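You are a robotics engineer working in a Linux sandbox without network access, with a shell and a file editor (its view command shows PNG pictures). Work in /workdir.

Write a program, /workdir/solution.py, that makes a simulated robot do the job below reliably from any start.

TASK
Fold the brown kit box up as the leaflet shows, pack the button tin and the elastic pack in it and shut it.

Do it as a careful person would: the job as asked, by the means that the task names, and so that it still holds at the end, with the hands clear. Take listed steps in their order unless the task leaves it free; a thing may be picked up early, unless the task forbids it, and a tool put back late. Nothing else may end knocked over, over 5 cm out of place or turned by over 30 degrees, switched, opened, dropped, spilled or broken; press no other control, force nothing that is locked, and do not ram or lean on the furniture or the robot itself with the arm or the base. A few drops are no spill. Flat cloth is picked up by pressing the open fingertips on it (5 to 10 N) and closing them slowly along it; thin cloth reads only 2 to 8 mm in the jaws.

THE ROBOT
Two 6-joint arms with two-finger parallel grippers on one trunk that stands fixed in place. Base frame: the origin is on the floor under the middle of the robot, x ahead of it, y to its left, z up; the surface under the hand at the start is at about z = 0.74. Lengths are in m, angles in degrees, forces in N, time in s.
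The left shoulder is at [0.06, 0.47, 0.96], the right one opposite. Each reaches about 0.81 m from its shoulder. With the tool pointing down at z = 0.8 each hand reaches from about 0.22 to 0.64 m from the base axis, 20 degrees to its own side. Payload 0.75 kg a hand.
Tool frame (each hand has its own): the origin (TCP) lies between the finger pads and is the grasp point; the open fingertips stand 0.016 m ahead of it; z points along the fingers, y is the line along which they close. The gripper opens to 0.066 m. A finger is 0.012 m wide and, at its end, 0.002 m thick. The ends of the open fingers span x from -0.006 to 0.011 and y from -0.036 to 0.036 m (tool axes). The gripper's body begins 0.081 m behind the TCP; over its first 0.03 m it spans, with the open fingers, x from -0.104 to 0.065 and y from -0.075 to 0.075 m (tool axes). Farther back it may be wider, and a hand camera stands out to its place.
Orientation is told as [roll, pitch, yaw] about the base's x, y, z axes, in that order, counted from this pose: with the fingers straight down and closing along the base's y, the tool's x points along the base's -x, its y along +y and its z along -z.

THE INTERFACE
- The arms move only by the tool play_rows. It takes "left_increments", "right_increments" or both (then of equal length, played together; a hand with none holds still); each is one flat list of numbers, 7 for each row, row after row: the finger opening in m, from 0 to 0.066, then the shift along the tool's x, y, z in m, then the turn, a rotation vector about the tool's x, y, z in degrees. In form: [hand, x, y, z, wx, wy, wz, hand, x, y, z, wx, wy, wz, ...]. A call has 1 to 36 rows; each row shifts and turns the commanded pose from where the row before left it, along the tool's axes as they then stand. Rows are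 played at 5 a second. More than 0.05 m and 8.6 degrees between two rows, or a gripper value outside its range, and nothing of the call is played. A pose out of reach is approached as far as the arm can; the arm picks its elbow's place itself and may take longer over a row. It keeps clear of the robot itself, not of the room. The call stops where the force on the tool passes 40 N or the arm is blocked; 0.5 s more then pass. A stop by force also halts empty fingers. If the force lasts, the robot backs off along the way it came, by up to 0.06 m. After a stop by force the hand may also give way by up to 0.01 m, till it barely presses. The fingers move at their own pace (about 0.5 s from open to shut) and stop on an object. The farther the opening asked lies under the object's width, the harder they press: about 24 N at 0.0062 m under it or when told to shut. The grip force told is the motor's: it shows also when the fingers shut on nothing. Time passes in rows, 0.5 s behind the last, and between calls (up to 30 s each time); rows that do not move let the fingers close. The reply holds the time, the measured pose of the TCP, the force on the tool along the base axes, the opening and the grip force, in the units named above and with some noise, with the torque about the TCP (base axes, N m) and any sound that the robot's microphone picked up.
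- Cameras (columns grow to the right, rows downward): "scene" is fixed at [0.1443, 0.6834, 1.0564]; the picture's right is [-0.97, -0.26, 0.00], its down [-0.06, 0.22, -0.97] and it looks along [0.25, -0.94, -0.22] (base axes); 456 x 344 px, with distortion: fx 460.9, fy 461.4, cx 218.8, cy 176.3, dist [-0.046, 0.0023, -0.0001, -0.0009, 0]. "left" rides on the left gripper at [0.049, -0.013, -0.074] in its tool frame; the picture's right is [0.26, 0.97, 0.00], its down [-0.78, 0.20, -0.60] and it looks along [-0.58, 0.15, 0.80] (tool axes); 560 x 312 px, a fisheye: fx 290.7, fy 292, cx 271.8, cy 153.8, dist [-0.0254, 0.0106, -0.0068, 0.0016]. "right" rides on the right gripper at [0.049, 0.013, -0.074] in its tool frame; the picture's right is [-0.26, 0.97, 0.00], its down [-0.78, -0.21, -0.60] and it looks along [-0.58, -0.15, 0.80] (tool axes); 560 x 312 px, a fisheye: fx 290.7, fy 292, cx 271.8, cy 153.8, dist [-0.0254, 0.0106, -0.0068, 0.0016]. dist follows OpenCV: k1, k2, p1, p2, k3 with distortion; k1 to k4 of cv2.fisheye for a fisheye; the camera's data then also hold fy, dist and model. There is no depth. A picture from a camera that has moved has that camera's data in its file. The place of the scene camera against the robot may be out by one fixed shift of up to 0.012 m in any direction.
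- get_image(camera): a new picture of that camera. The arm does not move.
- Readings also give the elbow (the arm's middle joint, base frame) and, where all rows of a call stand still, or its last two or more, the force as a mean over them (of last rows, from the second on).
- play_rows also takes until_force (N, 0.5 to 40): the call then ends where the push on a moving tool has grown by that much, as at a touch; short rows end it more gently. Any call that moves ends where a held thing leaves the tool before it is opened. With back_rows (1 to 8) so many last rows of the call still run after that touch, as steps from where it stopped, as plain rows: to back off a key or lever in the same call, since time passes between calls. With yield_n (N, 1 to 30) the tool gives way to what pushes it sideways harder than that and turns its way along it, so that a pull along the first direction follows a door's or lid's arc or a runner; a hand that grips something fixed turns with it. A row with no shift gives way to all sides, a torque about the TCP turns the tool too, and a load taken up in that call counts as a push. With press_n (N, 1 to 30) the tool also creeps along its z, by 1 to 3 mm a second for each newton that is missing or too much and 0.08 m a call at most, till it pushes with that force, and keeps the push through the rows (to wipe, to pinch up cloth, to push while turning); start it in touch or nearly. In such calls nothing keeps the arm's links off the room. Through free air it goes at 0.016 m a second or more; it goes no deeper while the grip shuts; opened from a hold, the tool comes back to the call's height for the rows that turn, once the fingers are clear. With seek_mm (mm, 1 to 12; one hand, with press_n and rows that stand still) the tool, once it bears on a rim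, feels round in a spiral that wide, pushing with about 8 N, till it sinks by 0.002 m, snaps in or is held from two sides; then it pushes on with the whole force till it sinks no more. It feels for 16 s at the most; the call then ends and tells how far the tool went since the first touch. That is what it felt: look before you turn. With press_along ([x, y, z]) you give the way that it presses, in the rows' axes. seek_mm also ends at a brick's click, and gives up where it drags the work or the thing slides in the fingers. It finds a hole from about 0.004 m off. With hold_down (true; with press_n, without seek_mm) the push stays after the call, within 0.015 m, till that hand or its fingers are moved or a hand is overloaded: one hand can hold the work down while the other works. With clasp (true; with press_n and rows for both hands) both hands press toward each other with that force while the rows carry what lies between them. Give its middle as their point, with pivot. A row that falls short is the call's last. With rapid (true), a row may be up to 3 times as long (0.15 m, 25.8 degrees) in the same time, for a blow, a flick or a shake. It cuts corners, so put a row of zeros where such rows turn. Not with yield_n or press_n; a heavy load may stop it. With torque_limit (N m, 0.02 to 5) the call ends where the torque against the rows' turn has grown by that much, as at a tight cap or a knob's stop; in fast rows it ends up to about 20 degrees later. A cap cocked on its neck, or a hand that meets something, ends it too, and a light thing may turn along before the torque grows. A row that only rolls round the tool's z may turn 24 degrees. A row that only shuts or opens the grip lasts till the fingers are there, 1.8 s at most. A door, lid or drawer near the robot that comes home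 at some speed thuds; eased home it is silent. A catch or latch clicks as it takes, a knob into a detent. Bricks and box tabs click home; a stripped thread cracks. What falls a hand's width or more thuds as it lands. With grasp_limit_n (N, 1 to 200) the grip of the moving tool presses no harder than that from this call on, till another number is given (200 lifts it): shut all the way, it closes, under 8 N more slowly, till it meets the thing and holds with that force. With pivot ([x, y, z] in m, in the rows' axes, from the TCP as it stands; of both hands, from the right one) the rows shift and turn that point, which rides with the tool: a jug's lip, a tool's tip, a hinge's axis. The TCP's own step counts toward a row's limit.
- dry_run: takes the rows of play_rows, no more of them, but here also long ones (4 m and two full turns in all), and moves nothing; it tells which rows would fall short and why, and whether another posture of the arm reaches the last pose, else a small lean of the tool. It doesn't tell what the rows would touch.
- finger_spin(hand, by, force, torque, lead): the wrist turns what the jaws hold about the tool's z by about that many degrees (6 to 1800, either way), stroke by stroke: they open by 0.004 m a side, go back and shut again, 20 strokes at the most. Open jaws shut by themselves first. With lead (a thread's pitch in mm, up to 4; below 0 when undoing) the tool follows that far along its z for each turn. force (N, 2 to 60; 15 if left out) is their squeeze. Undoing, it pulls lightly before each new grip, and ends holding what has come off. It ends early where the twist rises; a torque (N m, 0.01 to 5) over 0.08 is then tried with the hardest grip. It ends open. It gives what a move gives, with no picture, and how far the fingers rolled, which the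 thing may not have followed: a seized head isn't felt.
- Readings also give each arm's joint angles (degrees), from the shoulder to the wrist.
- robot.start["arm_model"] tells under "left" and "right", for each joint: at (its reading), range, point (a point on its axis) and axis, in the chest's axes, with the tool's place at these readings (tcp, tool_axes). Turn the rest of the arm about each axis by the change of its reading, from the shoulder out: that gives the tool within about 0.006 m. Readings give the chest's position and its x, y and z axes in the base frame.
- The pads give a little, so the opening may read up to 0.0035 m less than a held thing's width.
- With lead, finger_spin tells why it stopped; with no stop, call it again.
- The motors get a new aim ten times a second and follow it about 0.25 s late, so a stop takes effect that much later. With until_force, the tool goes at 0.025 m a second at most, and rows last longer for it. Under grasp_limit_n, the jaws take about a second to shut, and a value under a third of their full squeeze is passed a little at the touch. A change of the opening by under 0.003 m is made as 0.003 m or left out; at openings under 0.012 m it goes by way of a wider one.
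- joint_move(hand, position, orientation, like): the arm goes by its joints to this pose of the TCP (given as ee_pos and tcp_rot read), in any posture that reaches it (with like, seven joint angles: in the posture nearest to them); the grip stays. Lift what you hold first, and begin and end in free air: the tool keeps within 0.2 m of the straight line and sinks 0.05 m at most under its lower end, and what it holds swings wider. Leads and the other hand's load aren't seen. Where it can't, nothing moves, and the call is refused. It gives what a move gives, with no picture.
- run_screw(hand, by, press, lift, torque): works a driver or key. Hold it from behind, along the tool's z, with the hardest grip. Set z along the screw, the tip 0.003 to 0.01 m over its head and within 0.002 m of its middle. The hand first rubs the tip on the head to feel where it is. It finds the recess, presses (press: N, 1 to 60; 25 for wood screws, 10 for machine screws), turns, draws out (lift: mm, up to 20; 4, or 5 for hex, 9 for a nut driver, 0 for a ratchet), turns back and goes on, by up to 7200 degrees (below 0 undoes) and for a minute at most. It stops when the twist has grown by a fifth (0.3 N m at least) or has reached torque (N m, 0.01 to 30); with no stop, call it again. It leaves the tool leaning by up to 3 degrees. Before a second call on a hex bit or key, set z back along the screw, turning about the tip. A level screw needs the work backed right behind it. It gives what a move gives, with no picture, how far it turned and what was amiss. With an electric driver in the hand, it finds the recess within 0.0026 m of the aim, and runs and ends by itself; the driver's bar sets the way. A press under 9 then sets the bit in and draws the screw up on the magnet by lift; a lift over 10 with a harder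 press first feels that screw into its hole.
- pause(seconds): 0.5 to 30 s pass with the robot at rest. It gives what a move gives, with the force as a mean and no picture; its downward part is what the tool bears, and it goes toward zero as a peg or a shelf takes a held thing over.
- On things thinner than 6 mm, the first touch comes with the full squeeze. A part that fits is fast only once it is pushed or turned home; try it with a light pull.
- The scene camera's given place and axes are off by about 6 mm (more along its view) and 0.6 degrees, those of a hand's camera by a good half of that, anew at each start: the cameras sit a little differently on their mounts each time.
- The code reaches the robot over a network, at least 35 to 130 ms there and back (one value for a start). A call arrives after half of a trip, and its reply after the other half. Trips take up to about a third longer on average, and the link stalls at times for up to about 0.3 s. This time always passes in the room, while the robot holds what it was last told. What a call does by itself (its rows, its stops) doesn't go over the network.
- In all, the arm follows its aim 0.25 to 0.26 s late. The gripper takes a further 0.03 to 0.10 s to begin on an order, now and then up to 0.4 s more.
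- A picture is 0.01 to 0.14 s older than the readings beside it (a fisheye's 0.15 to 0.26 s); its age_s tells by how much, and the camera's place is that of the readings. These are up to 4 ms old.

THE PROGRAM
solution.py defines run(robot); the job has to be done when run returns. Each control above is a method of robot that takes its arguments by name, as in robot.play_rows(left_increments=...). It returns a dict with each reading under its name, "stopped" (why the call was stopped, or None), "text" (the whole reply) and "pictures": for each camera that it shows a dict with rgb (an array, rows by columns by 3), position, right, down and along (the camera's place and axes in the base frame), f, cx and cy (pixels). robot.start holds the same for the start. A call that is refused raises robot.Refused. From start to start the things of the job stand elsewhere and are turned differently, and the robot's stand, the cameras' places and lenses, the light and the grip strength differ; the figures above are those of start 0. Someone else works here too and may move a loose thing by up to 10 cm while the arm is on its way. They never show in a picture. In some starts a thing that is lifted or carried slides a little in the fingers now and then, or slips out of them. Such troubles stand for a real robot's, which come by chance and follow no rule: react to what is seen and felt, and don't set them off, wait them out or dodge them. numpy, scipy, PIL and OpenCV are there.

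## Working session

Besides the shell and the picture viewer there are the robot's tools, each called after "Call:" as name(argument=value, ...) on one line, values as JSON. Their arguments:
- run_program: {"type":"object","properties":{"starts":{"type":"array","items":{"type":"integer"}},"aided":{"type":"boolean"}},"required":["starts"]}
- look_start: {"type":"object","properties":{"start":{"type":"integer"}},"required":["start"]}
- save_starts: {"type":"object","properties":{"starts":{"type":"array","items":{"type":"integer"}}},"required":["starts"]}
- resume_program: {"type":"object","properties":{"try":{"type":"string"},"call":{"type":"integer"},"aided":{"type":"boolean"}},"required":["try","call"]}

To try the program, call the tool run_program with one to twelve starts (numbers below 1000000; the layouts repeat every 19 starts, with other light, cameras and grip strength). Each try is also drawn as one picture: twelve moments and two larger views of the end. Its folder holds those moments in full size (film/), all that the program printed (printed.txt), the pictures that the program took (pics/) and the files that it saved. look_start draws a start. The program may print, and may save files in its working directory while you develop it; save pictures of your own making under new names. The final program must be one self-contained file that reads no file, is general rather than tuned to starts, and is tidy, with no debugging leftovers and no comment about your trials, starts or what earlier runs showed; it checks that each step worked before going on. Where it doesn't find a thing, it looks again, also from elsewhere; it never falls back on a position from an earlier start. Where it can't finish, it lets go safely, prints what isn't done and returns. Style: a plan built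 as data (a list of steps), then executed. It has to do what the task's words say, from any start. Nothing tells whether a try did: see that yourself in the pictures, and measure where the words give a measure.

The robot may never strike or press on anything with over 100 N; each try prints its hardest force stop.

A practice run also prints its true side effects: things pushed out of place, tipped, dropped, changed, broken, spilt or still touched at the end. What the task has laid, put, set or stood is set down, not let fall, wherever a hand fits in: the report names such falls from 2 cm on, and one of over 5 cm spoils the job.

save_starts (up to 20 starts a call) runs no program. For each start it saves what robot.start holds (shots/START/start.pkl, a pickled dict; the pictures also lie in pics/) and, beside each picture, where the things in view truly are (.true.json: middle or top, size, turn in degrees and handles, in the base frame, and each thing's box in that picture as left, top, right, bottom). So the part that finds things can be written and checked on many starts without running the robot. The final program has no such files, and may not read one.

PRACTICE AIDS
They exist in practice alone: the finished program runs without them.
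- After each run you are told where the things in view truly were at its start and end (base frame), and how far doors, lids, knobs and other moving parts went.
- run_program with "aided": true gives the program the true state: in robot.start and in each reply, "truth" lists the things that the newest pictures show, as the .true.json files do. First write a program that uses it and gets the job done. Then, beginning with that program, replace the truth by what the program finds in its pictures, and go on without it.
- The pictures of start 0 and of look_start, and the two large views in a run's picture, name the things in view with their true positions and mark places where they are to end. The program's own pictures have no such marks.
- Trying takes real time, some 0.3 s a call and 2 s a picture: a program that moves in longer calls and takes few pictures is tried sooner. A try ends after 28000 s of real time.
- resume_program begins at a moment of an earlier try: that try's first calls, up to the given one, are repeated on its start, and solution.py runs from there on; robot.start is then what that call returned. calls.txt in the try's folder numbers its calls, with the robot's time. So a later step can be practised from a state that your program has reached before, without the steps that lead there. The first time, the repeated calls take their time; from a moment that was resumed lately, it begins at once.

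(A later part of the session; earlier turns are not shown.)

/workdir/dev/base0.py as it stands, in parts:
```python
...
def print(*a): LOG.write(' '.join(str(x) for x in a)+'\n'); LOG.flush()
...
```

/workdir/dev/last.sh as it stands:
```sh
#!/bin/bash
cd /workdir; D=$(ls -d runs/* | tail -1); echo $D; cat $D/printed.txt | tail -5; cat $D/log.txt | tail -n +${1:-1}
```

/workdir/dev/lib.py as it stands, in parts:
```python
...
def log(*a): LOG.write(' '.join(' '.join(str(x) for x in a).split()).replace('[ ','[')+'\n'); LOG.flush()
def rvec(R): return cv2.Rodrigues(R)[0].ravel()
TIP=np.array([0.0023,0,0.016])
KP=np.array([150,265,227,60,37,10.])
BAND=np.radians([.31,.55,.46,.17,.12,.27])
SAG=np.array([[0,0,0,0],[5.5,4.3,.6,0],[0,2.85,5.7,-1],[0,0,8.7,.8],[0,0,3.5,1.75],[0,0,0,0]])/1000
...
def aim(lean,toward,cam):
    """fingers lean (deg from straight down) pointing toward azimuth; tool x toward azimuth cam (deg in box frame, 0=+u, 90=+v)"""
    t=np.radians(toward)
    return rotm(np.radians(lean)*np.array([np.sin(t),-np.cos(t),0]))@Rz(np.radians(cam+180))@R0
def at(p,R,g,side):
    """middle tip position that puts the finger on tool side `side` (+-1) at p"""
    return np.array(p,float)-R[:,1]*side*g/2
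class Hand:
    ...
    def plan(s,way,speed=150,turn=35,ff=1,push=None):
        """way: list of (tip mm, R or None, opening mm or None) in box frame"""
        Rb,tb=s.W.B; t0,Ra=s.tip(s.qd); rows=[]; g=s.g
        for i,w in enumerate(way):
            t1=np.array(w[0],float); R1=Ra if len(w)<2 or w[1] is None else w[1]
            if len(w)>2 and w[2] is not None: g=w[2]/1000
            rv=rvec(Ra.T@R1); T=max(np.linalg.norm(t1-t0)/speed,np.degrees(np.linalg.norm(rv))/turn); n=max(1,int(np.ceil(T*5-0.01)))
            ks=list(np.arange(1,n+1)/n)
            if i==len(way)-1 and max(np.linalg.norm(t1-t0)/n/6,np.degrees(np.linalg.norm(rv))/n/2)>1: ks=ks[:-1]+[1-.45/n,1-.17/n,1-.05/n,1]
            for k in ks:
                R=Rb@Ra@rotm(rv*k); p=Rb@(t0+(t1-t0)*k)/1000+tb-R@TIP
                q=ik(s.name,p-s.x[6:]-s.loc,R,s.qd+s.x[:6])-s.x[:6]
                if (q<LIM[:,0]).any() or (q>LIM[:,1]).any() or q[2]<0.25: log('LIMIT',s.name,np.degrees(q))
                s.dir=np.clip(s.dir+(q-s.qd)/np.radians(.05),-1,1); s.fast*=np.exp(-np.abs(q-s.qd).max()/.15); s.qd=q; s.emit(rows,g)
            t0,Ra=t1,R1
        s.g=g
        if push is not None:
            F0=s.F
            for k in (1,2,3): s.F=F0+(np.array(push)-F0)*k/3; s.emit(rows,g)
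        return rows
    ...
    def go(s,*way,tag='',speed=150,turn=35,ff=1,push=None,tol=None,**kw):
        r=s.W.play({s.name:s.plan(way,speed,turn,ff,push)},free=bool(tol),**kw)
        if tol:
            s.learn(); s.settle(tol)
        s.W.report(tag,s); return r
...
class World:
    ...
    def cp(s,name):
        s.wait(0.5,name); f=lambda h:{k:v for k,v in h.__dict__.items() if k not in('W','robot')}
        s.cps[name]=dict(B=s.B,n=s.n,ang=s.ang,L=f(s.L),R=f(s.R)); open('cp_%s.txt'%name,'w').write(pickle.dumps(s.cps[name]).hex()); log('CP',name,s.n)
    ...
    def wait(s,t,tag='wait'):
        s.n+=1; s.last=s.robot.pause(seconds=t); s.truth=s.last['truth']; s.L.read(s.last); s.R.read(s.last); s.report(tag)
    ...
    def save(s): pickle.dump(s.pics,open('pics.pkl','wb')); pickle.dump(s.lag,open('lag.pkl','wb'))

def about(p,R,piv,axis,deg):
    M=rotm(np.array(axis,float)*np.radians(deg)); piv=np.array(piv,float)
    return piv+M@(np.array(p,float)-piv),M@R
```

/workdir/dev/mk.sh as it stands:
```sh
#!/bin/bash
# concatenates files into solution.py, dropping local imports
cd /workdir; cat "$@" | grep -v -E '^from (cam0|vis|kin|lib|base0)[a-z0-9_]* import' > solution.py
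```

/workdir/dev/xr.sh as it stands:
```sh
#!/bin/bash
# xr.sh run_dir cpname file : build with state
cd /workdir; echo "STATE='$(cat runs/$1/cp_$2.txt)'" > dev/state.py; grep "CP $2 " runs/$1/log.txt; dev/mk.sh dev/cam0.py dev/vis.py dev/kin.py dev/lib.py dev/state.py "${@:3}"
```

```bash
cd /workdir; ls start0/pics shots/3/pics v | head -120; cat shots/3/pics/000_scene.true.json | python3 -c "
import json,sys
d=json.load(sys.stdin)
print(type(d))
for t in (d if isinstance(d,list) else d.get('things',d)): print(t)
"; cat runs/019_start3/log.txt | head -50
```

```text
shots/3/pics:
000_left.json
000_left.png
000_left.true.json
000_right.json
000_right.png
000_right.true.json
000_scene.json
000_scene.png
000_scene.true.json

start0/pics:
000_left.json
000_left.png
000_right.json
000_right.png
000_scene.json
000_scene.png

v:
a.png
b.png
c.png
<class 'dict'>
{'name': 'brown kit box', 'centre': [0.449, -0.103, 0.741], 'size': [0.193, 0.173, 0.003], 'yaw': -180.0, 'tilt': 0, 'foot_top_z': [0.74, 0.743], 'box': [187, 160, 264, 201]}
{'name': 'button tin', 'centre': [0.456, 0.234, 0.755], 'size': [0.066, 0.044, 0.02], 'yaw': 40.0, 'tilt': 0, 'foot_top_z': [0.745, 0.765], 'box': [168, 236, 198, 258]}
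{'name': 'brown kit box inside', 'top': [0.449, -0.104, 0.743], 'size': [0.166, 0.136], 'yaw': -180.0}
{'name': 'elastic pack', 'centre': [0.407, 0.302, 0.755], 'size': [0.07, 0.046, 0.02], 'yaw': 31.0, 'tilt': 0, 'foot_top_z': [0.745, 0.765], 'box': [175, 259, 208, 283]}
{'name': 'brown kit box right side', 'centre': [0.328, -0.103, 0.741], 'moves': 'turns', 'axis': [0.0, 1.0, 0.0], 'pivot': [0.352, -0.103, 0.741], 'now': 0.0, 'shut_open': [90.0, 0.0], 'box': [251, 171, 280, 205]}
{'name': 'brown kit box right front ear', 'centre': [0.328, 0.01, 0.741], 'handles': [[0.332, 0.032, 0.741]], 'moves': 'turns', 'axis': [1.0, 0.0, 0.0], 'pivot': [0.327, -0.02, 0.741], 'now': -0.0, 'shut_open': [90.0, 0.0], 'box': [246, 200, 267, 216]}
{'name': 'notions tray', 'centre': [0.432, 0.268, 0.746], 'size': [0.13, 0.2, 0.012], 'yaw': 36.0, 'tilt': 0, 'foot_top_z': [0.74, 0.752], 'box': [153, 229, 226, 298]}
{'name': 'brown kit box inner wall', 'centre': [0.449, 0.064, 0.741], 'handles': [[0.449, 0.08, 0.741]], 'moves': 'turns', 'axis': [1.0, 0.0, 0.0], 'pivot': [0.449, 0.04, 0.741], 'now': -0.0, 'shut_open': [90.0, 0.0], 'box': [175, 200, 245, 224]}
{'name': 'brown kit box wall top', 'centre': [0.449, 0.036, 0.741], 'moves': 'turns', 'axis': [1.0, 0.0, 0.0], 'pivot': [0.449, 0.033, 0.741], 'now': -0.0, 'shut_open': [90.0, 0.0], 'box': [181, 199, 245, 213]}
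{'name': 'brown kit box right back ear', 'centre': [0.328, -0.214, 0.741], 'handles': [[0.332, -0.235, 0.741]], 'moves': 'turns', 'axis': [-1.0, 0.0, 0.0], 'pivot': [0.327, -0.186, 0.741], 'now': 0.0, 'shut_open': [90.0, 0.0], 'box': [265, 162, 282, 173]}
{'name': 'brown kit box front wall', 'centre': [0.449, 0.009, 0.741], 'moves': 'turns', 'axis': [1.0, 0.0, 0.0], 'pivot': [0.449, -0.016, 0.741], 'now': -0.0, 'shut_open': [90.0, 0.0], 'box': [180, 189, 251, 213]}
{'name': 'brown kit box back wall', 'centre': [0.449, -0.214, 0.741], 'moves': 'turns', 'axis': [-1.0, 0.0, 0.0], 'pivot': [0.449, -0.189, 0.741], 'now': -0.0, 'shut_open': [90.0, 0.0], 'box': [207, 153, 268, 170]}
{'name': 'brown kit box right lid wing', 'centre': [0.338, -0.323, 0.741], 'handles': [[0.324, -0.335, 0.741]], 'moves': 'turns', 'axis': [0.0, 1.0, 0.0], 'pivot': [0.357, -0.32, 0.741], 'now': 0.0, 'shut_open': [90.0, 0.0], 'box': [268, 140, 288, 162]}
{'name': 'brown kit box left front ear', 'centre': [0.57, 0.01, 0.741], 'handles': [[0.56, 0.033, 0.741]], 'moves': 'turns', 'axis': [1.0, 0.0, 0.0], 'pivot': [0.571, -0.019, 0.741], 'now': -0.0, 'shut_open': [90.0, 0.0], 'box': [167, 186, 186, 200]}
{'name': 'brown kit box left side', 'centre': [0.57, -0.103, 0.741], 'moves': 'turns', 'axis': [0.0, -1.0, 0.0], 'pivot': [0.545, -0.103, 0.741], 'now': 0.0, 'shut_open': [90.0, 0.0], 'box': [171, 158, 206, 189]}
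look right 131 0.17 innov [1.2 -2.6 1.1] [1.9 2.7 -1. ] x [-1. -0. -0.1 3.1 0.8 -0.6] [4.1 -2.5 0.3]
look right 100 0.08 innov [-1.1 -4.7 -0.6] [0. 0.6 0.9] x [-0.9 0.1 -0.3 3.1 1.2 -0.8] [4.9 -5.4 0.3]
look right 133 0.16 innov [-2.9 3.2 0.3] [0.6 -0.4 0.2] x [-0.6 0.3 -0.5 3. 0.9 -0.4] [4.2 -7.5 0.9]
look left 118 0.11 innov [-2.8 -6. -2.6] [0.5 -0.8 2.3] x [-0.6 0.1 0.1 1.8 -1.2 -2.9] [-3.5 -3.1 -0. ]
look left 145 0.14 innov [1.5 2.4 0.2] [-0.1 -0.4 0.4] x [-0.4 0.1 0.2 1.8 -1.4 -2.9] [-4.7 -3. -0.1]
press r[-1 -58 1] e[-1 2 -2] f[2 1 10] m[11 12 7] box 0 0 z0 y0 t0
drag r[-61 -87 1] e[3 0 -2] f[8 5 0] m[-11 12 7] box -38 -16 z0 y1 t0
up r[-63 -186 100] e[1 1 -3] f[7 4 -3] m[1 -10 -5] box -39 -16 z0 y1 t0
[410. -119. 740.]
touch l[1 48 6] e[1 -2 3] f[-2 5 20] m[-17 -37 18] box 0 0 z0 y0 t0
held box 0 0 z0 y0 t0
CP held 20
down r[-121 -99 1] e[1 1 3] f[-3 -4 10] m[9 -26 -17] box 0 0 z0 y0 t0
down r[-122 -99 1] e[0 1 3] f[-6 -8 13] m[-13 -9 -6] box 0 0 z0 y0 t0
down r[-121 -102 1] e[-1 -2 3] f[-5 -7 17] m[-9 -21 0] box 0 0 z0 y0 t0
down r[-123 -100 -1] e[0 0 1] f[-4 -6 4] m[-3 -1 -12] box 0 0 z0 y0 t0
pinch r[-122 -100 -2] e[1 0 0] f[-6 -6 7] m[17 -18 -12] box -1 0 z0 y-1 t0
open 0.0425
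a50 r[-114 -99 19] e[1 1 0] f[-9 -6 2] m[-7 -43 10] box -1 0 z1 y-1 t0 beR=3 sR=49
away r[-91 -98 41] e[1 2 3] f[-9 -4 3] m[15 -10 -3] box -1 0 z0 y-1 t0 beR=1 sR=20
out r[-123 -41 5] e[-2 -1 0] f[0 0 3] m[-8 8 2] box -1 0 z0 y-1 t0 beR=1 sR=20
120 r[-84 -38 39] e[-5 2 5] f[1 3 4] m[-14 44 -10] box -1 0 z0 y-1 t0 beR=1 sR=106
140 r[-70 -38 33] e[-1 2 7] f[-9 -8 13] m[-20 51 -23] box -1 0 z0 y-1 t0 beR=1 sR=126
back r[-93 -39 31] e[-1 1 0] f[6 7 -4] m[-6 12 2] box -1 0 z0 y-1 t0 beR=1 sR=64
160 r[-76 -39 25] e[-13 1 10] f[-17 -14 25] m[-46 118 -12] box 2 1 z0 y0 t0 beR=1 sR=119
back r[-93 -40 31] e[-1 0 0] f[6 6 -4] m[-6 6 4] box 2 1 z0 y0 t0 beR=1 sR=65
STOP stopped in row 9 (right hand): the force on the tool passed its limit at 40 N (the readings are from after the stop); the commanded pose is now the measured one
180 r[-74 -39 26] e[0 0 0] f[-4 -4 11] m[17 34 11] box 3 1 z0 y1 t0 sR=120
back r[-89 -41 25] e[3 -1 -6] f[6 6 -4] m[-10 6 7] box 5 2 z1 y1 t0 sR=67
wait box 5 2 z1 y1 t0 sR=67
down r[123 -98 4] e[1 2 6] f[-12 -8 2] m[-13 11 10] box 5 2 z0 y1 t0 sR=67
down r[124 -99 1] e[2 1 3] f[-13 -8 6] m[1 -2 -5] box 5 2 z0 y1 t0 sR=67
down r[123 -100 2] e[0 0 4] f[-2 -1 3] m[-14 4 -5] box 5 2 z0 y1 t0 sR=67
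down r[122 -98 2] e[1 2 4] f[-8 -5 6] m[-3 18 -2] box 5 2 z0 y1 t0 sR=67
down r[125 -98 2] e[1 2 4] f[-11 -6 5] m[0 20 -8] box 5 2 z0 y1 t0 sR=67
down r[119 -100 2] e[-1 0 4] f[-13 -8 5] m[0 -1 -3] box 5 2 z1 y1 t0 sR=67
pinch r[121 -99 2] e[1 1 4] f[0 -1 5] m[-15 8 -7] box 4 2 z0 y1 t0 sR=67
open 0.0
a50 r[120 -101 22] e[5 -1 3] f[2 1 3] m[-2 15 2] box 4 2 z0 y1 t0 sR=67
away r[95 -102 37] e[4 -2 -1] f[6 5 -8] m[7 10 12] box 4 2 z0 y0 t0 sR=67
out r[120 -43 4] e[-1 -3 -1] f[-14 -10 4] m[-4 8 -4] box 4 2 z0 y0 t0 sR=67
120 r[79 -41 36] e[0 -1 2] f[-11 -8 2] m[-3 -4 -6] box 4 2 z0 y0 t0 sR=67
140 r[68 -42 24] e[-2 -2 -2] f[10 8 -5] m[-11 -1 17] box 4 2 z0 y0 t0 sR=67
back r[93 -40 34] e[0 0 3] f[-12 -9 2] m[-2 -8 -6] box 4 2 z0 y0 t0 sR=67
160 r[62 -41 15] e[0 -1 0] f[4 2 2] m[-5 10 9] box 4 2 z0 y0 t0 sR=67
back r[93 -41 35] e[1 -1 4] f[-10 -8 1] m[4 -3 -7] box 4 2 z0 y0 t0 sR=67
180 r[60 -40 5] e[0 0 2] f[3 1 4] m[-9 6 13] box 4 2 z0 y0 t0 sR=67
back r[91 -40 35] e[-1 0 3] f[-11 -8 1] m[2 -10 -6] box 4 2 z0 y0 t0 sR=67
wait box 4 2 z0 y0 t0 sR=67
sides box 4 2 z0 y0 t0 sR=67
```

View /workdir/start0/pics/000_scene.png

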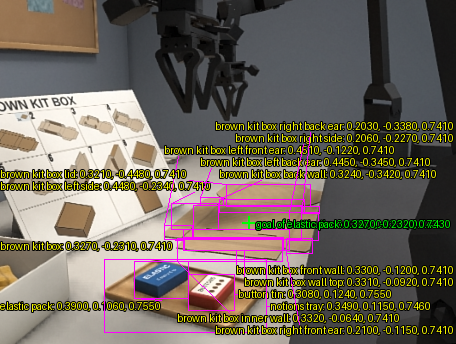

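```bash
cd /workdir; cat dev/e1.py dev/e2.py dev/e3.py; for r in 008 009 010 011 012; do echo == $r; grep -v look runs/${r}_start3/log.txt | head -24; done
```

```text
def run(robot):
    W=World(robot); L,R=W.L,W.R; W.calibrate()
    L.go(((0,70,20),aim(35,-70,180),0)); L.go(((0,70,3),),speed=20,tag='touch',push=(0,0,-14))
    W.rebox()
    for lean,pre,sp in [(10,4,25),(10,8,60),(25,4,25),(25,8,25),(40,4,25),(40,8,25),(40,8,60)]:
        log('--',lean,pre,sp); W.rebox()
        A=aim(lean,0,-90); sd=-np.sign(A[0,1]); f=lambda p:at(p,A,66,sd)
        R.go((f((-156,-60,30)),A,66)); 
        R.go((f((-156,-60,6)),),(f((-154,-60,-2)),),speed=20,tag='down')
        way=[(f((-145.5+pre,-60,-2)),)]
        R.go(*way,speed=20,tag='in')
        way=[(f((-96.5-(49-pre)*np.cos(t),-60,(49-pre)*np.sin(t))),) for t in np.radians([10,20,30])]
        R.go(*way,speed=sp,tag='lift')
        R.go((f((-160,-60,20)),),speed=60,tag='back')
        B=aim(10,0,-90); g=lambda p:at(p,B,66,sd)
        R.go((g((-160,-60,45)),B),(g((-135,-60,45)),)); R.go((g((-137,-60,-1)),),(g((-137,-60,30)),),speed=60,tag='flat')
    W.save()
def run(robot):
    W=World(robot); L,R=W.L,W.R; W.calibrate()
    L.go(((0,130,80),aim(35,-100,180),0))
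    W.rebox(); A=aim(0,0,-90)
    R.go(((-121.7,-100,40),A,49),tol=2)
    for i in range(4):
        R.go(((-121.7,-100,6),),speed=40,tag='over',tol=1.2)
        R.go(((-121.7,-100,-2),),speed=20,tag='down')
        if R.tip()[0][2]<-0.7: break
    W.pic('left')
    R.go(((-121.7,-100,-2),A,0),tag='pinch'); W.wait(0.5); log('open',R.open,W.last['right_gripper_force']); W.pic('left')
    if R.open>0.03:
      p0=(-121.7,-100,-1)
      for a in (8,16,24,32,40,50):
        r=R.go(about(p0,A,(-96.5,0,1.5),(0,1,0),a),tag='a%d'%a,turn=25); log('open',R.open,r['right_moment'],r['right_gripper_force'])
        if r['stopped']: break
        if a in (16,32): W.pic('left')
      W.pic('right'); W.pic('left')
      p,Rr=about(p0,A,(-96.5,0,1.5),(0,1,0),a)
      R.go((p,Rr,52),tag='rel'); R.go((p-Rr[:,2]*30,),tag='away'); W.wait(3);W.pic('left')
    W.save()
def run(robot):
    W=World(robot); L,R=W.L,W.R
    W.both([((-60,330,100),aim(0,0,180),66)],[((-121,-94,40),aim(0,0,-90))])
    np.set_printoptions(precision=2, suppress=True, linewidth=200)
    q0={h.name:h.q.copy() for h in (L,R)}; c0={h.name:h.qc.copy() for h in (L,R)}
    log(L.dir,R.dir)
    seq=list(range(1,11))+list(range(9,-11,-1))+[0,0,0,8,-8,8,-8,4,-4]
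    for k in seq:
        rows={}
        for h in (L,R):
            d=np.radians(.12*k)*(np.array([1,1,-1,1,1,1]) if h is R else np.array([0,0,0,0,1,0]))
            p,Rr=fk(h.name,c0[h.name]+d); rows[h.name]=[[.066,*(h.R.T@(p-h.p)),*np.degrees(rvec(h.R.T@Rr))]]; h.p,h.R=p,Rr
        W.play(rows)
        log('%5.2f'%(.12*k),np.degrees(R.q-q0['right']),np.degrees(L.q-q0['left']))
== 008
touch  l[-6 56  6] e[ 4 -4  4] f[ 4 -5  2] box 1 -2 z0 y0 t0 
hold   l[-6 56  6] e[ 4 -4  4] f[ 2 -3  5] box 1 -2 z0 y0 t0 
wait    box 1 -2 z0 y0 t0 
  defl [-0.6  2.4 16.6 -0.4  0.1  2.5] moved [-0.8 -0.1  0.1  4.7 -0.5 -3.4] tau [-0.1 -3.9 -3.2 -0.3 -1.2  0. ] [ 2.7 -3.7  4.8]
hold   l[-7 57  5] e[ 3 -3  3] f[ 2 -3  9] box 1 -1 z0 y0 t0 
wait    box 1 -1 z0 y0 t0 
  defl [-0.4  7.9 19.9  0.1  4.3 -0.7] moved [-0.2 -0.4  0.6  1.1  1.2  2.9] tau [ 0.1 -4.9 -3.6 -0.3 -1.2  0. ] [ 2.6 -3.3  6.4]
hold   l[-8 58  5] e[ 2 -2  3] f[ 5 -7 10] box 0 -1 z0 y0 t0 
wait    box 0 -1 z0 y0 t0 
  defl [-1.2 13.8 22.9  4.5  5.8  0.4] moved [ 0.7 -0.6  0.7 -2.9  3.6 -1.3] tau [-0.4 -8.8 -7.  -0.7 -2.5  0. ] [ 5.5 -8.3 10.8]
down   r[-120  -37    5] e[1 3 1] f[ 0  1 -1] box -0 1 z0 y0 t0 
in     r[-113  -38    4] e[-3  2  0] f[-4 -4  1] box -0 1 z0 y0 t0 
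8      r[-111  -38   10] e[-2  2 -1] f[ 0  0 -2] box -0 1 z0 y0 t0 
16     r[-110  -38   15] e[-3  2 -2] f[-2 -2 -2] box -0 1 z0 y0 t0 
25     r[-107  -38   22] e[-3  2 -1] f[ 0  2 -3] box -0 1 z0 y0 t0 
35     r[-101  -38   29] e[-2  2  0] f[ 0  1 -2] box -0 1 z0 y0 t0 
50     r[-93 -40  36] e[-2  0  0] f[-2 -1 -2] box -0 1 z0 y0 t0 
70     r[-79 -38  41] e[-2  2  0] f[-2  0  1] box -0 1 z0 y0 t0 
90     r[-67 -39  42] e[-3  1  0] f[-5 -5  2] box -0 1 z0 y0 t0 
90     r[-67 -39  42] e[-1  1 -1] f[ 3  2 -1] box -0 1 z0 y0 t0 
back   r[-105  -38   39] e[-3  2 -1] f[ 0  0 -3] box -0 1 z0 y0 t0 
wait    box -0 1 z0 y0 t0 
110    r[-59 -38  40] e[-5  2 -1] f[-8 -8  1] box -0 1 z0 y0 t0 
back   r[-103  -39   39] e[-1  1 -2] f[ 1  2 -3] box -0 2 z0 y0 t0 
== 009
touch  l[ 1 69  3] e[ 1 -1  0] f[ 2  0 15] box 0 -1 z0 y0 t0 
z2     r[-121  -57    8] e[0 3 0] f[-2 -1  0] box 0 0 z0 y0 t0 
z0     r[-122  -57    5] e[-1  3 -1] f[-2  0  0] box 0 1 z0 y0 t0 
z-2    r[-121  -56    5] e[0 4 1] f[-1  0  1] box 0 1 z0 y0 t0 
z-4    r[-121  -56    4] e[0 4 2] f[-3 -3  4] box 0 1 z0 y0 t0 
in-148 r[-120  -56    4] e[-5  4  1] f[-6 -4  4] box 0 1 z0 y0 t0 
in-145 r[-117  -56    4] e[-5  4  1] f[-7 -5  5] box 0 1 z0 y0 t0 
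in-142 r[-113  -57    4] e[-3  3  1] f[-5 -6  2] box 0 1 z0 y0 t0 
in-139 r[-112  -57    4] e[-5  3  1] f[-9 -7  5] box 0 1 z0 y0 t0 
in-136 r[-112  -57    3] e[-8  3  1] f[-9 -8  5] box 0 1 z0 y0 t0 
4      r[-112  -58    5] e[-8  2 -3] f[-1  3 -2] box 0 1 z0 y0 t0 sR=1
8      r[-111  -57    6] e[-8  3 -4] f[-1  5 -4] box 0 1 z0 y0 t0 sR=2
12     r[-102  -58   13] e[0 2 0] f[ 3  4 -2] box 0 1 z0 y0 t0 sR=1
16     r[-102  -57   15] e[ 0  3 -1] f[ 3  5 -5] box 0 1 z0 y0 t0 sR=1
25     r[-101  -57   21] e[-2  3  0] f[ 0  2 -1] box 0 1 z0 y0 t0 sR=1
35     r[-96 -57  27] e[0 3 0] f[ 2  2 -1] box 0 1 z0 y0 t0 sR=1
50     r[-90 -57  32] e[-1  3 -2] f[ 2  4 -4] box 0 1 z0 y0 t0 sR=1
70     r[-78 -58  40] e[-1  2 -1] f[-1 -2  0] box 0 1 z0 y0 t0 sR=1
90     r[-67 -59  40] e[-3  1 -2] f[-4 -4  0] box 0 1 z0 y0 t0 sR=1
90     r[-67 -59  40] e[-1  1 -2] f[ 3  4 -3] box 0 1 z0 y0 t0 sR=1
back   r[-104  -59   38] e[-1  1 -3] f[ 0  2 -3] box 0 1 z0 y0 t0 sR=1
wait    box 0 1 z0 y0 t0 sR=1
110    r[-57 -59  39] e[-3  1 -2] f[-4 -4  1] box 0 1 z0 y0 t0 sR=1
back   r[-103  -59   39] e[-1  1 -1] f[ 6  6 -3] box 0 1 z0 y0 t0 sR=1
== 010
touch  l[ 2 69  3] e[ 2 -1  0] f[ 4 -5 12] box 0 -1 z0 y0 t0 
-- 10 4 25
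down   r[-122  -56    5] e[0 4 2] f[-1  0  2] box 0 1 z0 y0 t0 
in     r[-112  -59    4] e[-3  1  0] f[-3 -4  0] box 0 1 z0 y0 t0 
lift   r[-106  -60   27] e[-3  0 -1] f[-2  0 -3] box 0 1 z0 y0 t0 
back   r[-129  -59   25] e[-2  1  0] f[ 1  1 -2] box 0 1 z0 y0 t0 
flat   r[-108  -59   36] e[-3  1  0] f[-1 -1 -2] box 0 1 z0 y0 t0 
-- 10 8 60
down   r[-121  -57    5] e[1 3 2] f[0 1 0] box 0 0 z0 y0 t0 
in     r[-111  -59    3] e[-6  1  0] f[-8 -7  2] box 0 0 z0 y0 t0 
lift   r[-103  -59   26] e[-3  1  0] f[-1 -1 -2] box 0 0 z0 y0 t0 sR=1
back   r[-129  -58   26] e[-1  2  1] f[ 4  5 -1] box 0 0 z0 y0 t0 sR=1
flat   r[-106  -58   35] e[-2  2 -1] f[ 3  4 -2] box 0 0 z0 y0 t0 sR=1
-- 25 4 25
down   r[-124  -58   14] e[0 2 2] f[-1 -2  1] box 0 0 z0 y0 t0 sR=1
in     r[-114  -58   12] e[-3  2  0] f[-3 -3  0] box 0 0 z0 y0 t0 
lift   r[-105  -60   37] e[0 0 0] f[ 2  2 -2] box 0 0 z0 y0 t0 sR=1
back   r[-130  -60   35] e[0 0 1] f[ 3  5 -3] box 0 0 z0 y0 t0 sR=1
flat   r[-108  -57   35] e[-4  3 -1] f[-1  0 -2] box 0 0 z0 y0 t0 sR=1
-- 25 8 25
down   r[-124  -58   13] e[0 2 1] f[ 0 -1  2] box 0 0 z0 y0 t0 sR=1
in     r[-114  -57   12] e[-6  3  0] f[-5 -1  4] box 0 0 z0 y0 t0 
lift   r[-103  -59   36] e[-1  1  1] f[ 0 -1 -1] box 0 0 z0 y0 t0 
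back   r[-130  -59   34] e[0 1 0] f[ 2  3 -3] box 0 0 z0 y0 t0 
== 011
touch  l[ 2 68  3] e[ 2 -2  0] f[ 7 -6 13] box 1 -1 z0 y0 t0 
over   r[-127  -99    9] e[-5  1  1] f[-4 -3  0] box 0 0 z0 y0 t0 
down   r[-127  -98    1] e[-5  2  3] f[-7 -7  6] box 0 0 z0 y0 t0 
pinch  r[-123  -97    1] e[-1  3  3] f[-3 -4  3] box -1 -0 z0 y0 t0 
wait    box -1 -0 z0 y0 t0 
open 0.0 6.5
a5     r[-125  -96    3] e[-3  4  1] f[-4 -4  2] box -1 -0 z0 y0 t0 
open 0.0
a10    r[-125  -96    6] e[-3  4  2] f[-5 -3  1] box -1 -0 z0 y0 t0 
open 0.0
a20    r[-124  -97    9] e[-3  3  0] f[-4 -3  0] box -1 -0 z0 y0 t0 
open 0.0
a30    r[-122  -97   13] e[-3  3  0] f[-5 -3  1] box -1 -0 z0 y0 t0 
open 0.0
a45    r[-117  -96   20] e[-2  4  2] f[-10  -6   3] box -1 1 z0 y0 t0 
open 0.0
rel    r[-117  -96   20] e[-1  4  2] f[-3 -2  2] box -1 1 z0 y0 t0 
away   r[-96 -99  39] e[-2  1  0] f[-9 -5  2] box -1 1 z0 y0 t0 
wait    box -1 1 z0 y0 t0 
== 012
  settle [-1.4 -1.5 -2.1] [-1.4  4.  -4.4  0.3  3.1 -5.1]
  settle [-2.5  0.2 -3.9] [-1.3  3.8 -1.6  2.4  4.2 -2.9]
  settle [-3.1  0.4 -4.3] [-1.4  4.  -2.2  4.4  6.5 -2.4]
  settle [-2.9  0.4 -4.2] [-1.5  3.8 -2.2  5.3  6.  -4.2]
L      l[-3 70 16] e[-3  0 -4] f[ 1 -2 -3] box 0 0 z0 y0 t0 
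touch  l[-1 69  4] e[-1 -1  1] f[ 7 -8 11] box 0 0 z0 y0 t0 
  settle [-1.   2.2  0.1] [ 1.1  0.2 -0.8  5.8 -0.8 -5.7]
  settle [-3.1 -0.8 -1.9] [ 0.3  0.4  4.4  5.7 -2.  -5.3]
  settle [-1.1  1.2  0.2] [ 0.1  0.5 -1.5  5.8  2.5 -3.8]
  settle [-0.8  1.4 -0.8] [ 0.1  0.3  1.5  5.5 -4.6 -1.4]
R      r[-122  -98   41] e[0 2 1] f[-2 -2 -2] box 0 1 z0 y0 t0 
  settle [-2.7  0.8 -0.8] [ 1.9  0.9  0.6  5.4  1.4 -2.2]
  settle [-0.6  2.  -0.3] [ 0.9  0.5 -0.1  5.1 -3.1 -0.9]
  settle [-1.5  0.7 -0.2] [ 0.1 -0.   0.5  6.5  0.2 -2.9]
  settle [0.5 2.5 0.5] [-0.3  0.2 -2.   6.5 -1.7 -4.2]
over   r[-123  -98    6] e[-2  2  0] f[ 4  3 -2] box 0 1 z0 y0 t0 
down   r[-123  -98    1] e[-2  2  3] f[-5 -4 14] box 0 1 z0 y0 t0 
pinch  r[-122  -98    1] e[0 2 3] f[-2 -2 11] box 0 1 z0 y0 t0 
wait    box 0 1 z0 y0 t0 
open 0.0112 3.3
```

```bash
cd /workdir; sed -i "s/log('LIMIT',s.name,np.degrees(q))/log('LIMIT',s.name,np.degrees(q),t1); raise SystemExit/" dev/lib.py
cat > dev/e5.py <<'E'
def pinch(W,s):
    R=W.R; A=aim(0,0,90 if s<0 else -90); u=121.7*s
    R.go(((u,-100,80),A,61)); R.go(((u,-100,8),),speed=80,tol=2)
    p=(u,-100,1); R.go((p,),speed=20,tag='down',push=(0,0,-16))
    for g in (57.9,54.8,51.7,48.6,45.5,42.4,39.3):
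        R.go((p,A,g),tag='g%d'%g); log('open',R.open)
    R.go(*[(p,A,0)]*2,tag='pinch'); log('open',R.open)
    p0=(u,-100,-1); f=lambda a:about(p0,A,(96.5*s,0,1.5),(0,-s,0),a)
    R.go((p0,),push=(0,0,0))
    R.go(*[f(a) for a in (10,20,30,40,50)],tag='a50',turn=25)
    p,Rr=f(50); R.go((p,Rr,54),(p,Rr,54),(p-Rr[:,2]*30,),tag='away')
def push(W,s):
    R=W.R; A=aim(0,0,90 if s<0 else -90); sd=np.sign(A[0,1])*s
    def f(a,dep=12,g=60):
        t=np.radians(a); e=np.array([s*(96.5+49*np.cos(t)+1.5*np.sin(t)),-40,1.5+49*np.sin(t)-1.5*np.cos(t)])
        if a>90: e=np.array([s*(96.5+(49-dep)*np.cos(t)+1.5*np.sin(t)),-40,1.5+(49-dep)*np.sin(t)-1.5*np.cos(t)+dep])
        return at(e-[0,0,dep],A,g,sd),A,g
    R.go((f(20)[0]+[8*s,0,40],A,60),(f(20)[0]+[8*s,0,0],),tag='out')
    R.go((f(20)[0]+[-2*s,0,0],),*[(f(a)[0]+[-3*s,0,0],) for a in (30,40,50,60,75,90)],f(105),f(120),speed=40,tag='120')
    for a in ((130,145,160,175) if s<0 else (130,)):
        r=R.go(f(100),*[f(b) for b in range(120,a+1,5)],speed=40,tag=str(a))
        if s>0: W.wait(20)
        R.go(f(125),f(110),f(91),f(60),speed=60,tag='back')
        if r['stopped']: break
    W.wait(20)
    R.go((f(60)[0]+[0,0,50],))
def run(robot):
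    W=World(robot); L,R=W.L,W.R
    for s in (-1,1):
        pinch(W,s); push(W,s)
        if s<0: R.go(((0,-130,110),aim(0,0,180)))
    W.cp('sides'); W.save()
E
dev/xr.sh 019_start3 held dev/e5.py
```

```text
CP held 20
```

Call:
resume_program(try="019_start3", call=20, aided=true)

```text
start 3: the program ran to its end; ended at 210 s after 53 calls; force stops 0; side effects: kit box is still touched; picture: runs/021_start3/film.png
truly, at the start (base frame, m): brown kit box middle [0.449, -0.103, 0.741], turned -180.0 degrees; button tin middle [0.456, 0.234, 0.755], turned 40.0 degrees; brown kit box inside top [0.449, -0.104, 0.743], turned -180.0 degrees; elastic pack middle [0.407, 0.302, 0.755], turned 31.0 degrees; brown kit box right side middle [0.328, -0.103, 0.741], turned to 0.0 degrees (shut 90.0, open 0.0); brown kit box right front ear middle [0.328, 0.01, 0.741], turned to -0.0 degrees (shut 90.0, open 0.0); notions tray middle [0.432, 0.268, 0.746], turned 36.0 degrees; brown kit box inner wall middle [0.449, 0.064, 0.741], turned to -0.0 degrees (shut 90.0, open 0.0); brown kit box wall top middle [0.449, 0.036, 0.741], turned to -0.0 degrees (shut 90.0, open 0.0); brown kit box right back ear middle [0.328, -0.214, 0.741], turned to 0.0 degrees (shut 90.0, open 0.0); brown kit box front wall middle [0.449, 0.009, 0.741], turned to -0.0 degrees (shut 90.0, open 0.0); brown kit box back wall middle [0.449, -0.214, 0.741], turned to -0.0 degrees (shut 90.0, open 0.0); brown kit box right lid wing middle [0.338, -0.323, 0.741], turned to 0.0 degrees (shut 90.0, open 0.0); brown kit box left front ear middle [0.57, 0.01, 0.741], turned to -0.0 degrees (shut 90.0, open 0.0); brown kit box left side middle [0.57, -0.103, 0.741], turned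 to 0.0 degrees (shut 90.0, open 0.0)
truly, at the end (base frame, m): brown kit box middle [0.404, -0.121, 0.741], turned 178.0 degrees; button tin middle [0.456, 0.234, 0.755], turned 40.0 degrees; brown kit box inside top [0.404, -0.123, 0.743], turned 178.0 degrees; elastic pack middle [0.407, 0.302, 0.755], turned 31.0 degrees; brown kit box front wall middle [0.408, -0.01, 0.742], turned to 0.7 degrees (shut 90.0, open 0.0); brown kit box left side middle [0.513, -0.125, 0.763], turned to 58.7 degrees (shut 90.0, open 0.0); brown kit box wall top middle [0.408, 0.018, 0.742], turned to 0.0 degrees (shut 90.0, open 0.0); brown kit box inner wall middle [0.409, 0.045, 0.742], turned to 0.0 degrees (shut 90.0, open 0.0); brown kit box left back ear middle [0.51, -0.235, 0.762], turned to -0.0 degrees (shut 90.0, open 0.0); brown kit box right side middle [0.304, -0.118, 0.766], turned to 82.2 degrees (shut 90.0, open 0.0); brown kit box left front ear middle [0.517, -0.012, 0.762], turned to 0.1 degrees (shut 90.0, open 0.0); brown kit box right front ear middle [0.297, -0.007, 0.764], turned to -21.4 degrees (shut 90.0, open 0.0); brown kit box back wall middle [0.401, -0.232, 0.741], turned to 0.0 degrees (shut 90.0, open 0.0); brown kit box right back ear middle [0.29, -0.226, 0.764], turned to -23.7 degrees (shut 90.0, open 0.0); brown kit box left lid wing middle [0.508, -0.345, 0.742], turned to 0.1 degrees (shut 90.0, open 0.0); brown kit box lid middle [0.397, -0.338, 0.741], turned to -0.0 degrees (shut 90.0, open 0.0)
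truly, parts that move: brown kit box right side turns from 90 (shut) to 0 (open) degrees: 0 at the start, 0 to 151 on the way, 82.2 at the end; brown kit box right front ear turns from 90 (shut) to 0 (open) degrees: -0 at the start, -39.9 to 0.1 on the way, -21.4 at the end; brown kit box inner wall turns from 90 (shut) to 0 (open) degrees: -0 at the start, -0 to -0 on the way, 0 at the end; brown kit box wall top turns from 90 (shut) to 0 (open) degrees: -0 at the start, -0 to -0 on the way, 0 at the end; brown kit box right back ear turns from 90 (shut) to 0 (open) degrees: 0 at the start, -39.9 to 0.7 on the way, -23.7 at the end; brown kit box front wall turns from 90 (shut) to 0 (open) degrees: -0 at the start, -0 to 0.7 on the way, 0.7 at the end; brown kit box back wall turns from 90 (shut) to 0 (open) degrees: -0 at the start, -0.5 to 0.3 on the way, 0 at the end; brown kit box right lid wing turns from 90 (shut) to 0 (open) degrees: 0 at the start, 0 to 0.1 on the way, 0.1 at the end
```

```bash
cd /workdir; dev/last.sh | head -70
```

```text
runs/021_start3
down r[-122 -98 1] e[0 2 0] f[-3 -3 14] m[11 -57 -2] box 0 0 z0 y0 t0
g57 r[-121 -98 1] e[1 2 0] f[-1 -4 14] m[18 -46 -9] box 0 0 z0 y0 t0
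open 0.0574
g54 r[-119 -98 1] e[2 2 0] f[1 -3 14] m[18 -43 -3] box 0 0 z0 y0 t0
open 0.055
g51 r[-118 -98 1] e[3 2 0] f[2 -1 12] m[2 -33 -1] box 0 0 z0 y0 t0
open 0.0526
g48 r[-118 -98 1] e[4 2 0] f[2 0 12] m[-1 -21 6] box 0 0 z0 y0 t0
open 0.0502
g45 r[-119 -98 1] e[3 2 0] f[2 1 13] m[-1 -22 -10] box 0 0 z0 y0 t0
open 0.0477
g42 r[-120 -98 1] e[2 2 0] f[2 1 14] m[-7 -37 -6] box 0 0 z0 y0 t0
open 0.0455
g39 r[-121 -98 -1] e[1 2 -2] f[4 2 9] m[0 11 5] box 0 0 z0 y0 t0
open 0.0427
pinch r[-121 -98 -1] e[1 2 -2] f[4 3 9] m[4 26 6] box 0 0 z0 y0 t0
open 0.0422
a50 r[-112 -98 19] e[2 2 0] f[-8 -3 1] m[-19 -49 -18] box 0 0 z0 y0 t0 beR=1 sR=49
away r[-90 -100 38] e[2 0 0] f[-9 -5 2] m[14 -11 -5] box 0 0 z0 y0 t0 beR=1 sR=20
out r[-121 -40 4] e[0 0 -1] f[1 0 4] m[-8 8 -2] box 0 0 z0 y0 t0 beR=1 sR=20
120 r[-54 -38 34] e[-5 2 0] f[-10 -8 4] m[9 15 -1] box 0 0 z0 y0 t0 beR=1 sR=110
130 r[-49 -38 32] e[-5 2 1] f[-10 -8 5] m[-5 17 -8] box 0 0 z0 y0 t0 beR=1 sR=119
back r[-91 -41 30] e[2 -1 -1] f[6 7 -5] m[-7 3 9] box 0 0 z0 y0 t0 beR=1 sR=60
145 r[-39 -40 26] e[-2 0 2] f[-9 -7 8] m[-21 39 7] box 0 0 z0 y0 t0 beR=-3 feR=-3 sR=136
back r[-90 -40 30] e[2 0 -1] f[6 6 -4] m[-9 6 5] box 0 0 z0 y0 t0 beR=-1 feR=-1 sR=70
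160 r[-36 -40 22] e[-4 0 7] f[-13 -11 15] m[-16 64 8] box 0 0 z0 y0 t0 beR=-16 feR=-16 sR=143
back r[-91 -41 30] e[1 -1 -1] f[8 7 -4] m[-5 12 0] box 0 0 z0 y0 t0 beR=-5 feR=-5 sR=76
175 r[-32 -40 18] e[-2 0 12] f[-14 -12 25] m[-41 119 18] box 0 0 z0 y0 t0 beR=-40 feR=-40 sR=151
back r[-90 -40 30] e[3 0 -1] f[6 6 -4] m[-9 10 5] box 0 0 z0 y0 t0 beR=-24 feR=-22 sR=82
wait box 0 0 z0 y0 t0 beR=-24 feR=-22 sR=82
down r[121 -102 1] e[-1 -2 0] f[-4 -2 20] m[5 61 -3] box 0 0 z0 y0 t0 beR=-24 feR=-21 sR=82
g57 r[119 -102 0] e[-3 -2 -1] f[-9 -4 22] m[8 60 -7] box 0 0 z0 y0 t0 beR=-24 feR=-21 sR=82
open 0.0572
g54 r[118 -102 0] e[-3 -2 -1] f[-6 -3 23] m[6 71 -1] box 0 0 z0 y0 t0 beR=-24 feR=-21 sR=82
open 0.055
g51 r[118 -102 0] e[-4 -2 -1] f[-10 -5 24] m[7 57 -6] box 0 0 z0 y0 t0 beR=-24 feR=-21 sR=82
open 0.0539
g48 r[118 -102 0] e[-4 -2 -1] f[1 0 23] m[-13 105 -6] box 0 0 z0 y0 t0 beR=-24 feR=-21 sR=82
open 0.0535
g45 r[120 -103 1] e[-2 -3 0] f[-7 -4 23] m[12 48 -4] box 0 0 z0 y0 t0 beR=-24 feR=-21 sL=1 sR=82
open 0.048
g42 r[120 -103 1] e[-2 -3 0] f[-6 -3 22] m[9 56 -1] box 0 0 z0 y0 t0 beR=-24 feR=-21 sL=1 sR=82
open 0.0473
g39 r[121 -103 -2] e[-1 -3 -3] f[-9 -4 19] m[5 -59 -11] box -1 0 z0 y-1 t0 beR=-24 feR=-21 sR=82
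open 0.0427
pinch r[121 -103 -2] e[-1 -3 -3] f[2 2 19] m[-6 -11 -8] box -1 0 z0 y-1 t0 beR=-24 feR=-21 sR=82
open 0.0422
a50 r[116 -102 17] e[1 -2 -2] f[0 -1 4] m[7 46 -8] box 0 0 z1 y0 t0 beL=-2 beR=-24 feR=-21 sL=48 sR=82
away r[94 -99 37] e[2 1 -2] f[6 4 -7] m[8 7 10] box -3 -2 z0 y-2 t0 F=1 beR=-24 feR=-21 sL=21 sR=82
out r[120 -43 4] e[-1 -3 -1] f[-14 -9 3] m[-10 0 0] box -3 -1 z0 y-2 t0 F=1 beR=-24 feR=-21 sL=21 sR=82
120 r[60 -43 39] e[11 -3 4] f[13 7 -1] m[-10 -6 -4] box -5 -2 z0 y-3 t0 F=1 beR=-24 feR=-21 sL=91 sR=82
130 r[55 -43 37] e[11 -3 6] f[12 6 -1] m[-1 3 0] box -5 -2 z0 y-3 t0 F=1 beR=-24 feR=-21 sL=98 sR=82
wait box -6 -2 z0 y-3 t0 F=1 beR=-24 feR=-21 sL=101 sR=82
back r[94 -40 34] e[2 0 3] f[-12 -9 1] m[-4 -14 0] box -6 -2 z0 y-3 t0 F=1 beR=-24 feR=-21 sL=59 sR=82
wait box -6 -2 z0 y-3 t0 F=1 beR=-24 feR=-21 sL=59 sR=82
sides box -6 -2 z0 y-3 t0 F=1 beR=-24 feR=-21 sL=59 sR=82
CP sides 73
```

```bash
cd /workdir
cat > dev/e6.py <<'E'
def pinch(W,s):
    R=W.R; A=aim(0,0,90 if s<0 else -90); u=121.7*s
    R.go(((u,-100,80),A,61)); R.go(((u,-100,8),),speed=80,tol=2)
    p=(u,-100,1); R.go((p,),speed=20,tag='down',push=(0,0,-16))
    R.go(*[(p,A,g) for g in (57.9,54.8,51.7,48.6,45.5,42.4,39.3,36.2) for k in range(3)],tag='slit'); log('open',R.open)
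    R.go(*[(p,A,0)]*2,tag='pinch'); log('open',R.open)
    p0=(u,-100,-1); f=lambda a:about(p0,A,(96.5*s,0,1.5),(0,-s,0),a)
    R.go((p0,),push=(0,0,0))
    R.go(*[f(a) for a in (10,20,30,40,50)],tag='a50',turn=25)
    W.wait(30); W.wait(30)
    p,Rr=f(50); R.go((p,Rr,54),(p,Rr,54),(p-Rr[:,2]*30,),tag='away')
def push(W,s):
    R=W.R; A=aim(0,0,90 if s<0 else -90); sd=np.sign(A[0,1])*s
    def f(a,dep=12,g=60):
        t=np.radians(a); e=np.array([s*(96.5+49*np.cos(t)+1.5*np.sin(t)),-40,1.5+49*np.sin(t)-1.5*np.cos(t)])
        if a>90: e=np.array([s*(96.5+(49-dep)*np.cos(t)+1.5*np.sin(t)),-40,1.5+(49-dep)*np.sin(t)-1.5*np.cos(t)+dep])
        return at(e-[0,0,dep],A,g,sd),A,g
    R.go((f(20)[0]+[8*s,0,40],A,60),(f(20)[0]+[8*s,0,0],),tag='out')
    R.go((f(20)[0]+[-2*s,0,0],),*[(f(a)[0]+[-3*s,0,0],) for a in (30,40,50,60,75,90)],f(105),f(120),speed=40,tag='120')
    for n in (1,1,2,4,8):
        R.go(f(100),f(120),speed=40,tag='120')
        for i in range(n): W.wait(30,'' if i<n-1 else 'wait')
        R.go(f(110),f(91),f(60),speed=60,tag='back')
    W.wait(30); W.wait(30)
    R.go((f(60)[0]+[0,0,50],))
def run(robot):
    W=World(robot); L,R=W.L,W.R
    pinch(W,-1); push(W,-1)
E
dev/xr.sh 019_start3 held dev/e6.py
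```

```text
CP held 20
```

Call:
resume_program(try="019_start3", call=20, aided=true)

```text
start 3: the program ran to its end; ended at 705 s after 43 calls; force stops 0; side effects: kit box is still touched; picture: runs/022_start3/film.png
truly, at the start (base frame, m): brown kit box middle [0.449, -0.103, 0.741], turned -180.0 degrees; button tin middle [0.456, 0.234, 0.755], turned 40.0 degrees; brown kit box inside top [0.449, -0.104, 0.743], turned -180.0 degrees; elastic pack middle [0.407, 0.302, 0.755], turned 31.0 degrees; brown kit box right side middle [0.328, -0.103, 0.741], turned to 0.0 degrees (shut 90.0, open 0.0); brown kit box right front ear middle [0.328, 0.01, 0.741], turned to -0.0 degrees (shut 90.0, open 0.0); notions tray middle [0.432, 0.268, 0.746], turned 36.0 degrees; brown kit box inner wall middle [0.449, 0.064, 0.741], turned to -0.0 degrees (shut 90.0, open 0.0); brown kit box wall top middle [0.449, 0.036, 0.741], turned to -0.0 degrees (shut 90.0, open 0.0); brown kit box right back ear middle [0.328, -0.214, 0.741], turned to 0.0 degrees (shut 90.0, open 0.0); brown kit box front wall middle [0.449, 0.009, 0.741], turned to -0.0 degrees (shut 90.0, open 0.0); brown kit box back wall middle [0.449, -0.214, 0.741], turned to -0.0 degrees (shut 90.0, open 0.0); brown kit box right lid wing middle [0.338, -0.323, 0.741], turned to 0.0 degrees (shut 90.0, open 0.0); brown kit box left front ear middle [0.57, 0.01, 0.741], turned to -0.0 degrees (shut 90.0, open 0.0); brown kit box left side middle [0.57, -0.103, 0.741], turned to 0.0 degrees (shut 90.0, open 0.0)
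truly, at the end (base frame, m): brown kit box middle [0.413, -0.118, 0.741], turned -178.0 degrees; button tin middle [0.456, 0.234, 0.755], turned 40.0 degrees; brown kit box inside top [0.413, -0.12, 0.743], turned -178.0 degrees; elastic pack middle [0.407, 0.302, 0.755], turned 31.0 degrees; brown kit box front wall middle [0.409, -0.007, 0.742], turned to 0.0 degrees (shut 90.0, open 0.0); brown kit box wall top middle [0.408, 0.021, 0.742], turned to -0.0 degrees (shut 90.0, open 0.0); brown kit box right side middle [0.307, -0.122, 0.764], turned to 67.7 degrees (shut 90.0, open 0.0); brown kit box right back ear middle [0.311, -0.232, 0.764], turned to 0.4 degrees (shut 90.0, open 0.0); brown kit box inner wall middle [0.408, 0.048, 0.742], turned to -0.0 degrees (shut 90.0, open 0.0); brown kit box right front ear middle [0.304, -0.009, 0.764], turned to 0.1 degrees (shut 90.0, open 0.0); brown kit box left front ear middle [0.53, -0.002, 0.742], turned to 0.0 degrees (shut 90.0, open 0.0); brown kit box left side middle [0.534, -0.115, 0.742], turned to 0.1 degrees (shut 90.0, open 0.0); brown kit box back wall middle [0.416, -0.23, 0.741], turned to 0.0 degrees (shut 90.0, open 0.0); brown kit box right lid wing middle [0.309, -0.342, 0.742], turned to 0.0 degrees (shut 90.0, open 0.0); brown kit box left back ear middle [0.537, -0.225, 0.742], turned to 0.1 degrees (shut 90.0, open 0.0); brown kit box lid middle [0.42, -0.336, 0.741], turned to -0.0 degrees (shut 90.0, open 0.0)
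truly, parts that move: brown kit box right side turns from 90 (shut) to 0 (open) degrees: 0 at the start, 0 to 115 on the way, 67.7 at the end; brown kit box right front ear turns from 90 (shut) to 0 (open) degrees: -0 at the start, -0 to 0.1 on the way, 0.1 at the end; brown kit box inner wall turns from 90 (shut) to 0 (open) degrees: -0 at the start, -0 to -0 on the way, -0 at the end; brown kit box wall top turns from 90 (shut) to 0 (open) degrees: -0 at the start, -0 to -0 on the way, -0 at the end; brown kit box right back ear turns from 90 (shut) to 0 (open) degrees: 0 at the start, 0 to 0.7 on the way, 0.4 at the end; brown kit box front wall turns from 90 (shut) to 0 (open) degrees: -0 at the start, -0 to 0.1 on the way, 0 at the end; brown kit box back wall turns from 90 (shut) to 0 (open) degrees: -0 at the start, -0 to 0.1 on the way, 0 at the end; brown kit box right lid wing turns from 90 (shut) to 0 (open) degrees: 0 at the start, 0 to 0.1 on the way, 0 at the end
```

```bash
cd /workdir; dev/last.sh | head -70
```

```text
runs/022_start3
down r[-122 -98 1] e[0 2 0] f[-2 -3 14] m[11 -57 -3] box 0 0 z0 y0 t0
slit r[-121 -98 0] e[1 2 -1] f[0 0 7] m[25 -26 5] box 0 0 z0 y0 t0
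open 0.0422
pinch r[-121 -98 0] e[1 2 -1] f[1 -1 8] m[26 -26 2] box 0 0 z0 y0 t0
open 0.0422
a50 r[-112 -98 19] e[2 2 0] f[-9 -3 2] m[-18 -42 -14] box 0 0 z0 y0 t0 beR=1 sR=49
wait box 0 0 z0 y0 t0 beR=1 sR=50
wait box 0 0 z0 y0 t0 beR=1 sR=50
away r[-91 -99 39] e[1 1 0] f[-9 -6 3] m[18 -9 -4] box 0 0 z0 y0 t0 beR=1 sR=26
out r[-120 -41 4] e[1 -1 -1] f[2 0 3] m[-6 7 1] box 0 0 z0 y0 t0 beR=1 sR=26
120 r[-55 -39 34] e[-6 1 0] f[-11 -7 4] m[6 2 0] box 0 0 z0 y0 t0 beR=1 sR=108
120 r[-55 -38 34] e[-6 2 -1] f[-10 -5 3] m[-5 2 -4] box 0 0 z0 y0 t0 beR=1 sR=108
wait box 1 -0 z0 y0 t0 beR=1 sR=112
back r[-91 -41 30] e[1 -1 -1] f[6 6 -5] m[-4 9 5] box 1 -0 z0 y0 t0 beR=1 sR=66
120 r[-53 -39 34] e[-4 1 -1] f[-10 -8 3] m[2 -6 -1] box 1 -0 z0 y0 t0 beR=1 sR=110
wait box 1 -0 z0 y0 t0 beR=1 sR=114
back r[-91 -40 30] e[2 0 -2] f[6 6 -4] m[-5 9 2] box 1 -0 z0 y0 t0 beR=1 sR=67
120 r[-53 -40 34] e[-3 0 0] f[-9 -8 4] m[8 10 -4] box 1 -0 z0 y0 t0 beR=1 sR=110
wait box 2 -0 z0 y0 t0 beR=1 sR=114
back r[-90 -41 30] e[3 -1 -1] f[7 6 -4] m[-7 5 4] box 2 -0 z0 y0 t0 beR=1 sR=67
120 r[-52 -40 34] e[-3 0 0] f[-10 -7 3] m[0 -7 3] box 2 -0 z0 y0 t0 beR=1 sR=110
wait box 2 -0 z0 y1 t0 sR=115
back r[-91 -40 30] e[2 0 -1] f[7 8 -4] m[-6 8 7] box 2 -0 z0 y1 t0 sR=68
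120 r[-52 -40 35] e[-3 0 0] f[-10 -8 3] m[3 -2 3] box 2 -0 z0 y1 t0 sR=109
wait box 3 1 z0 y1 t0 sR=114
back r[-90 -41 30] e[2 -1 -2] f[6 6 -4] m[-3 12 7] box 3 1 z0 y1 t0 sR=68
wait box 3 1 z0 y1 t0 sR=68
wait box 3 1 z0 y1 t0 sR=68
```

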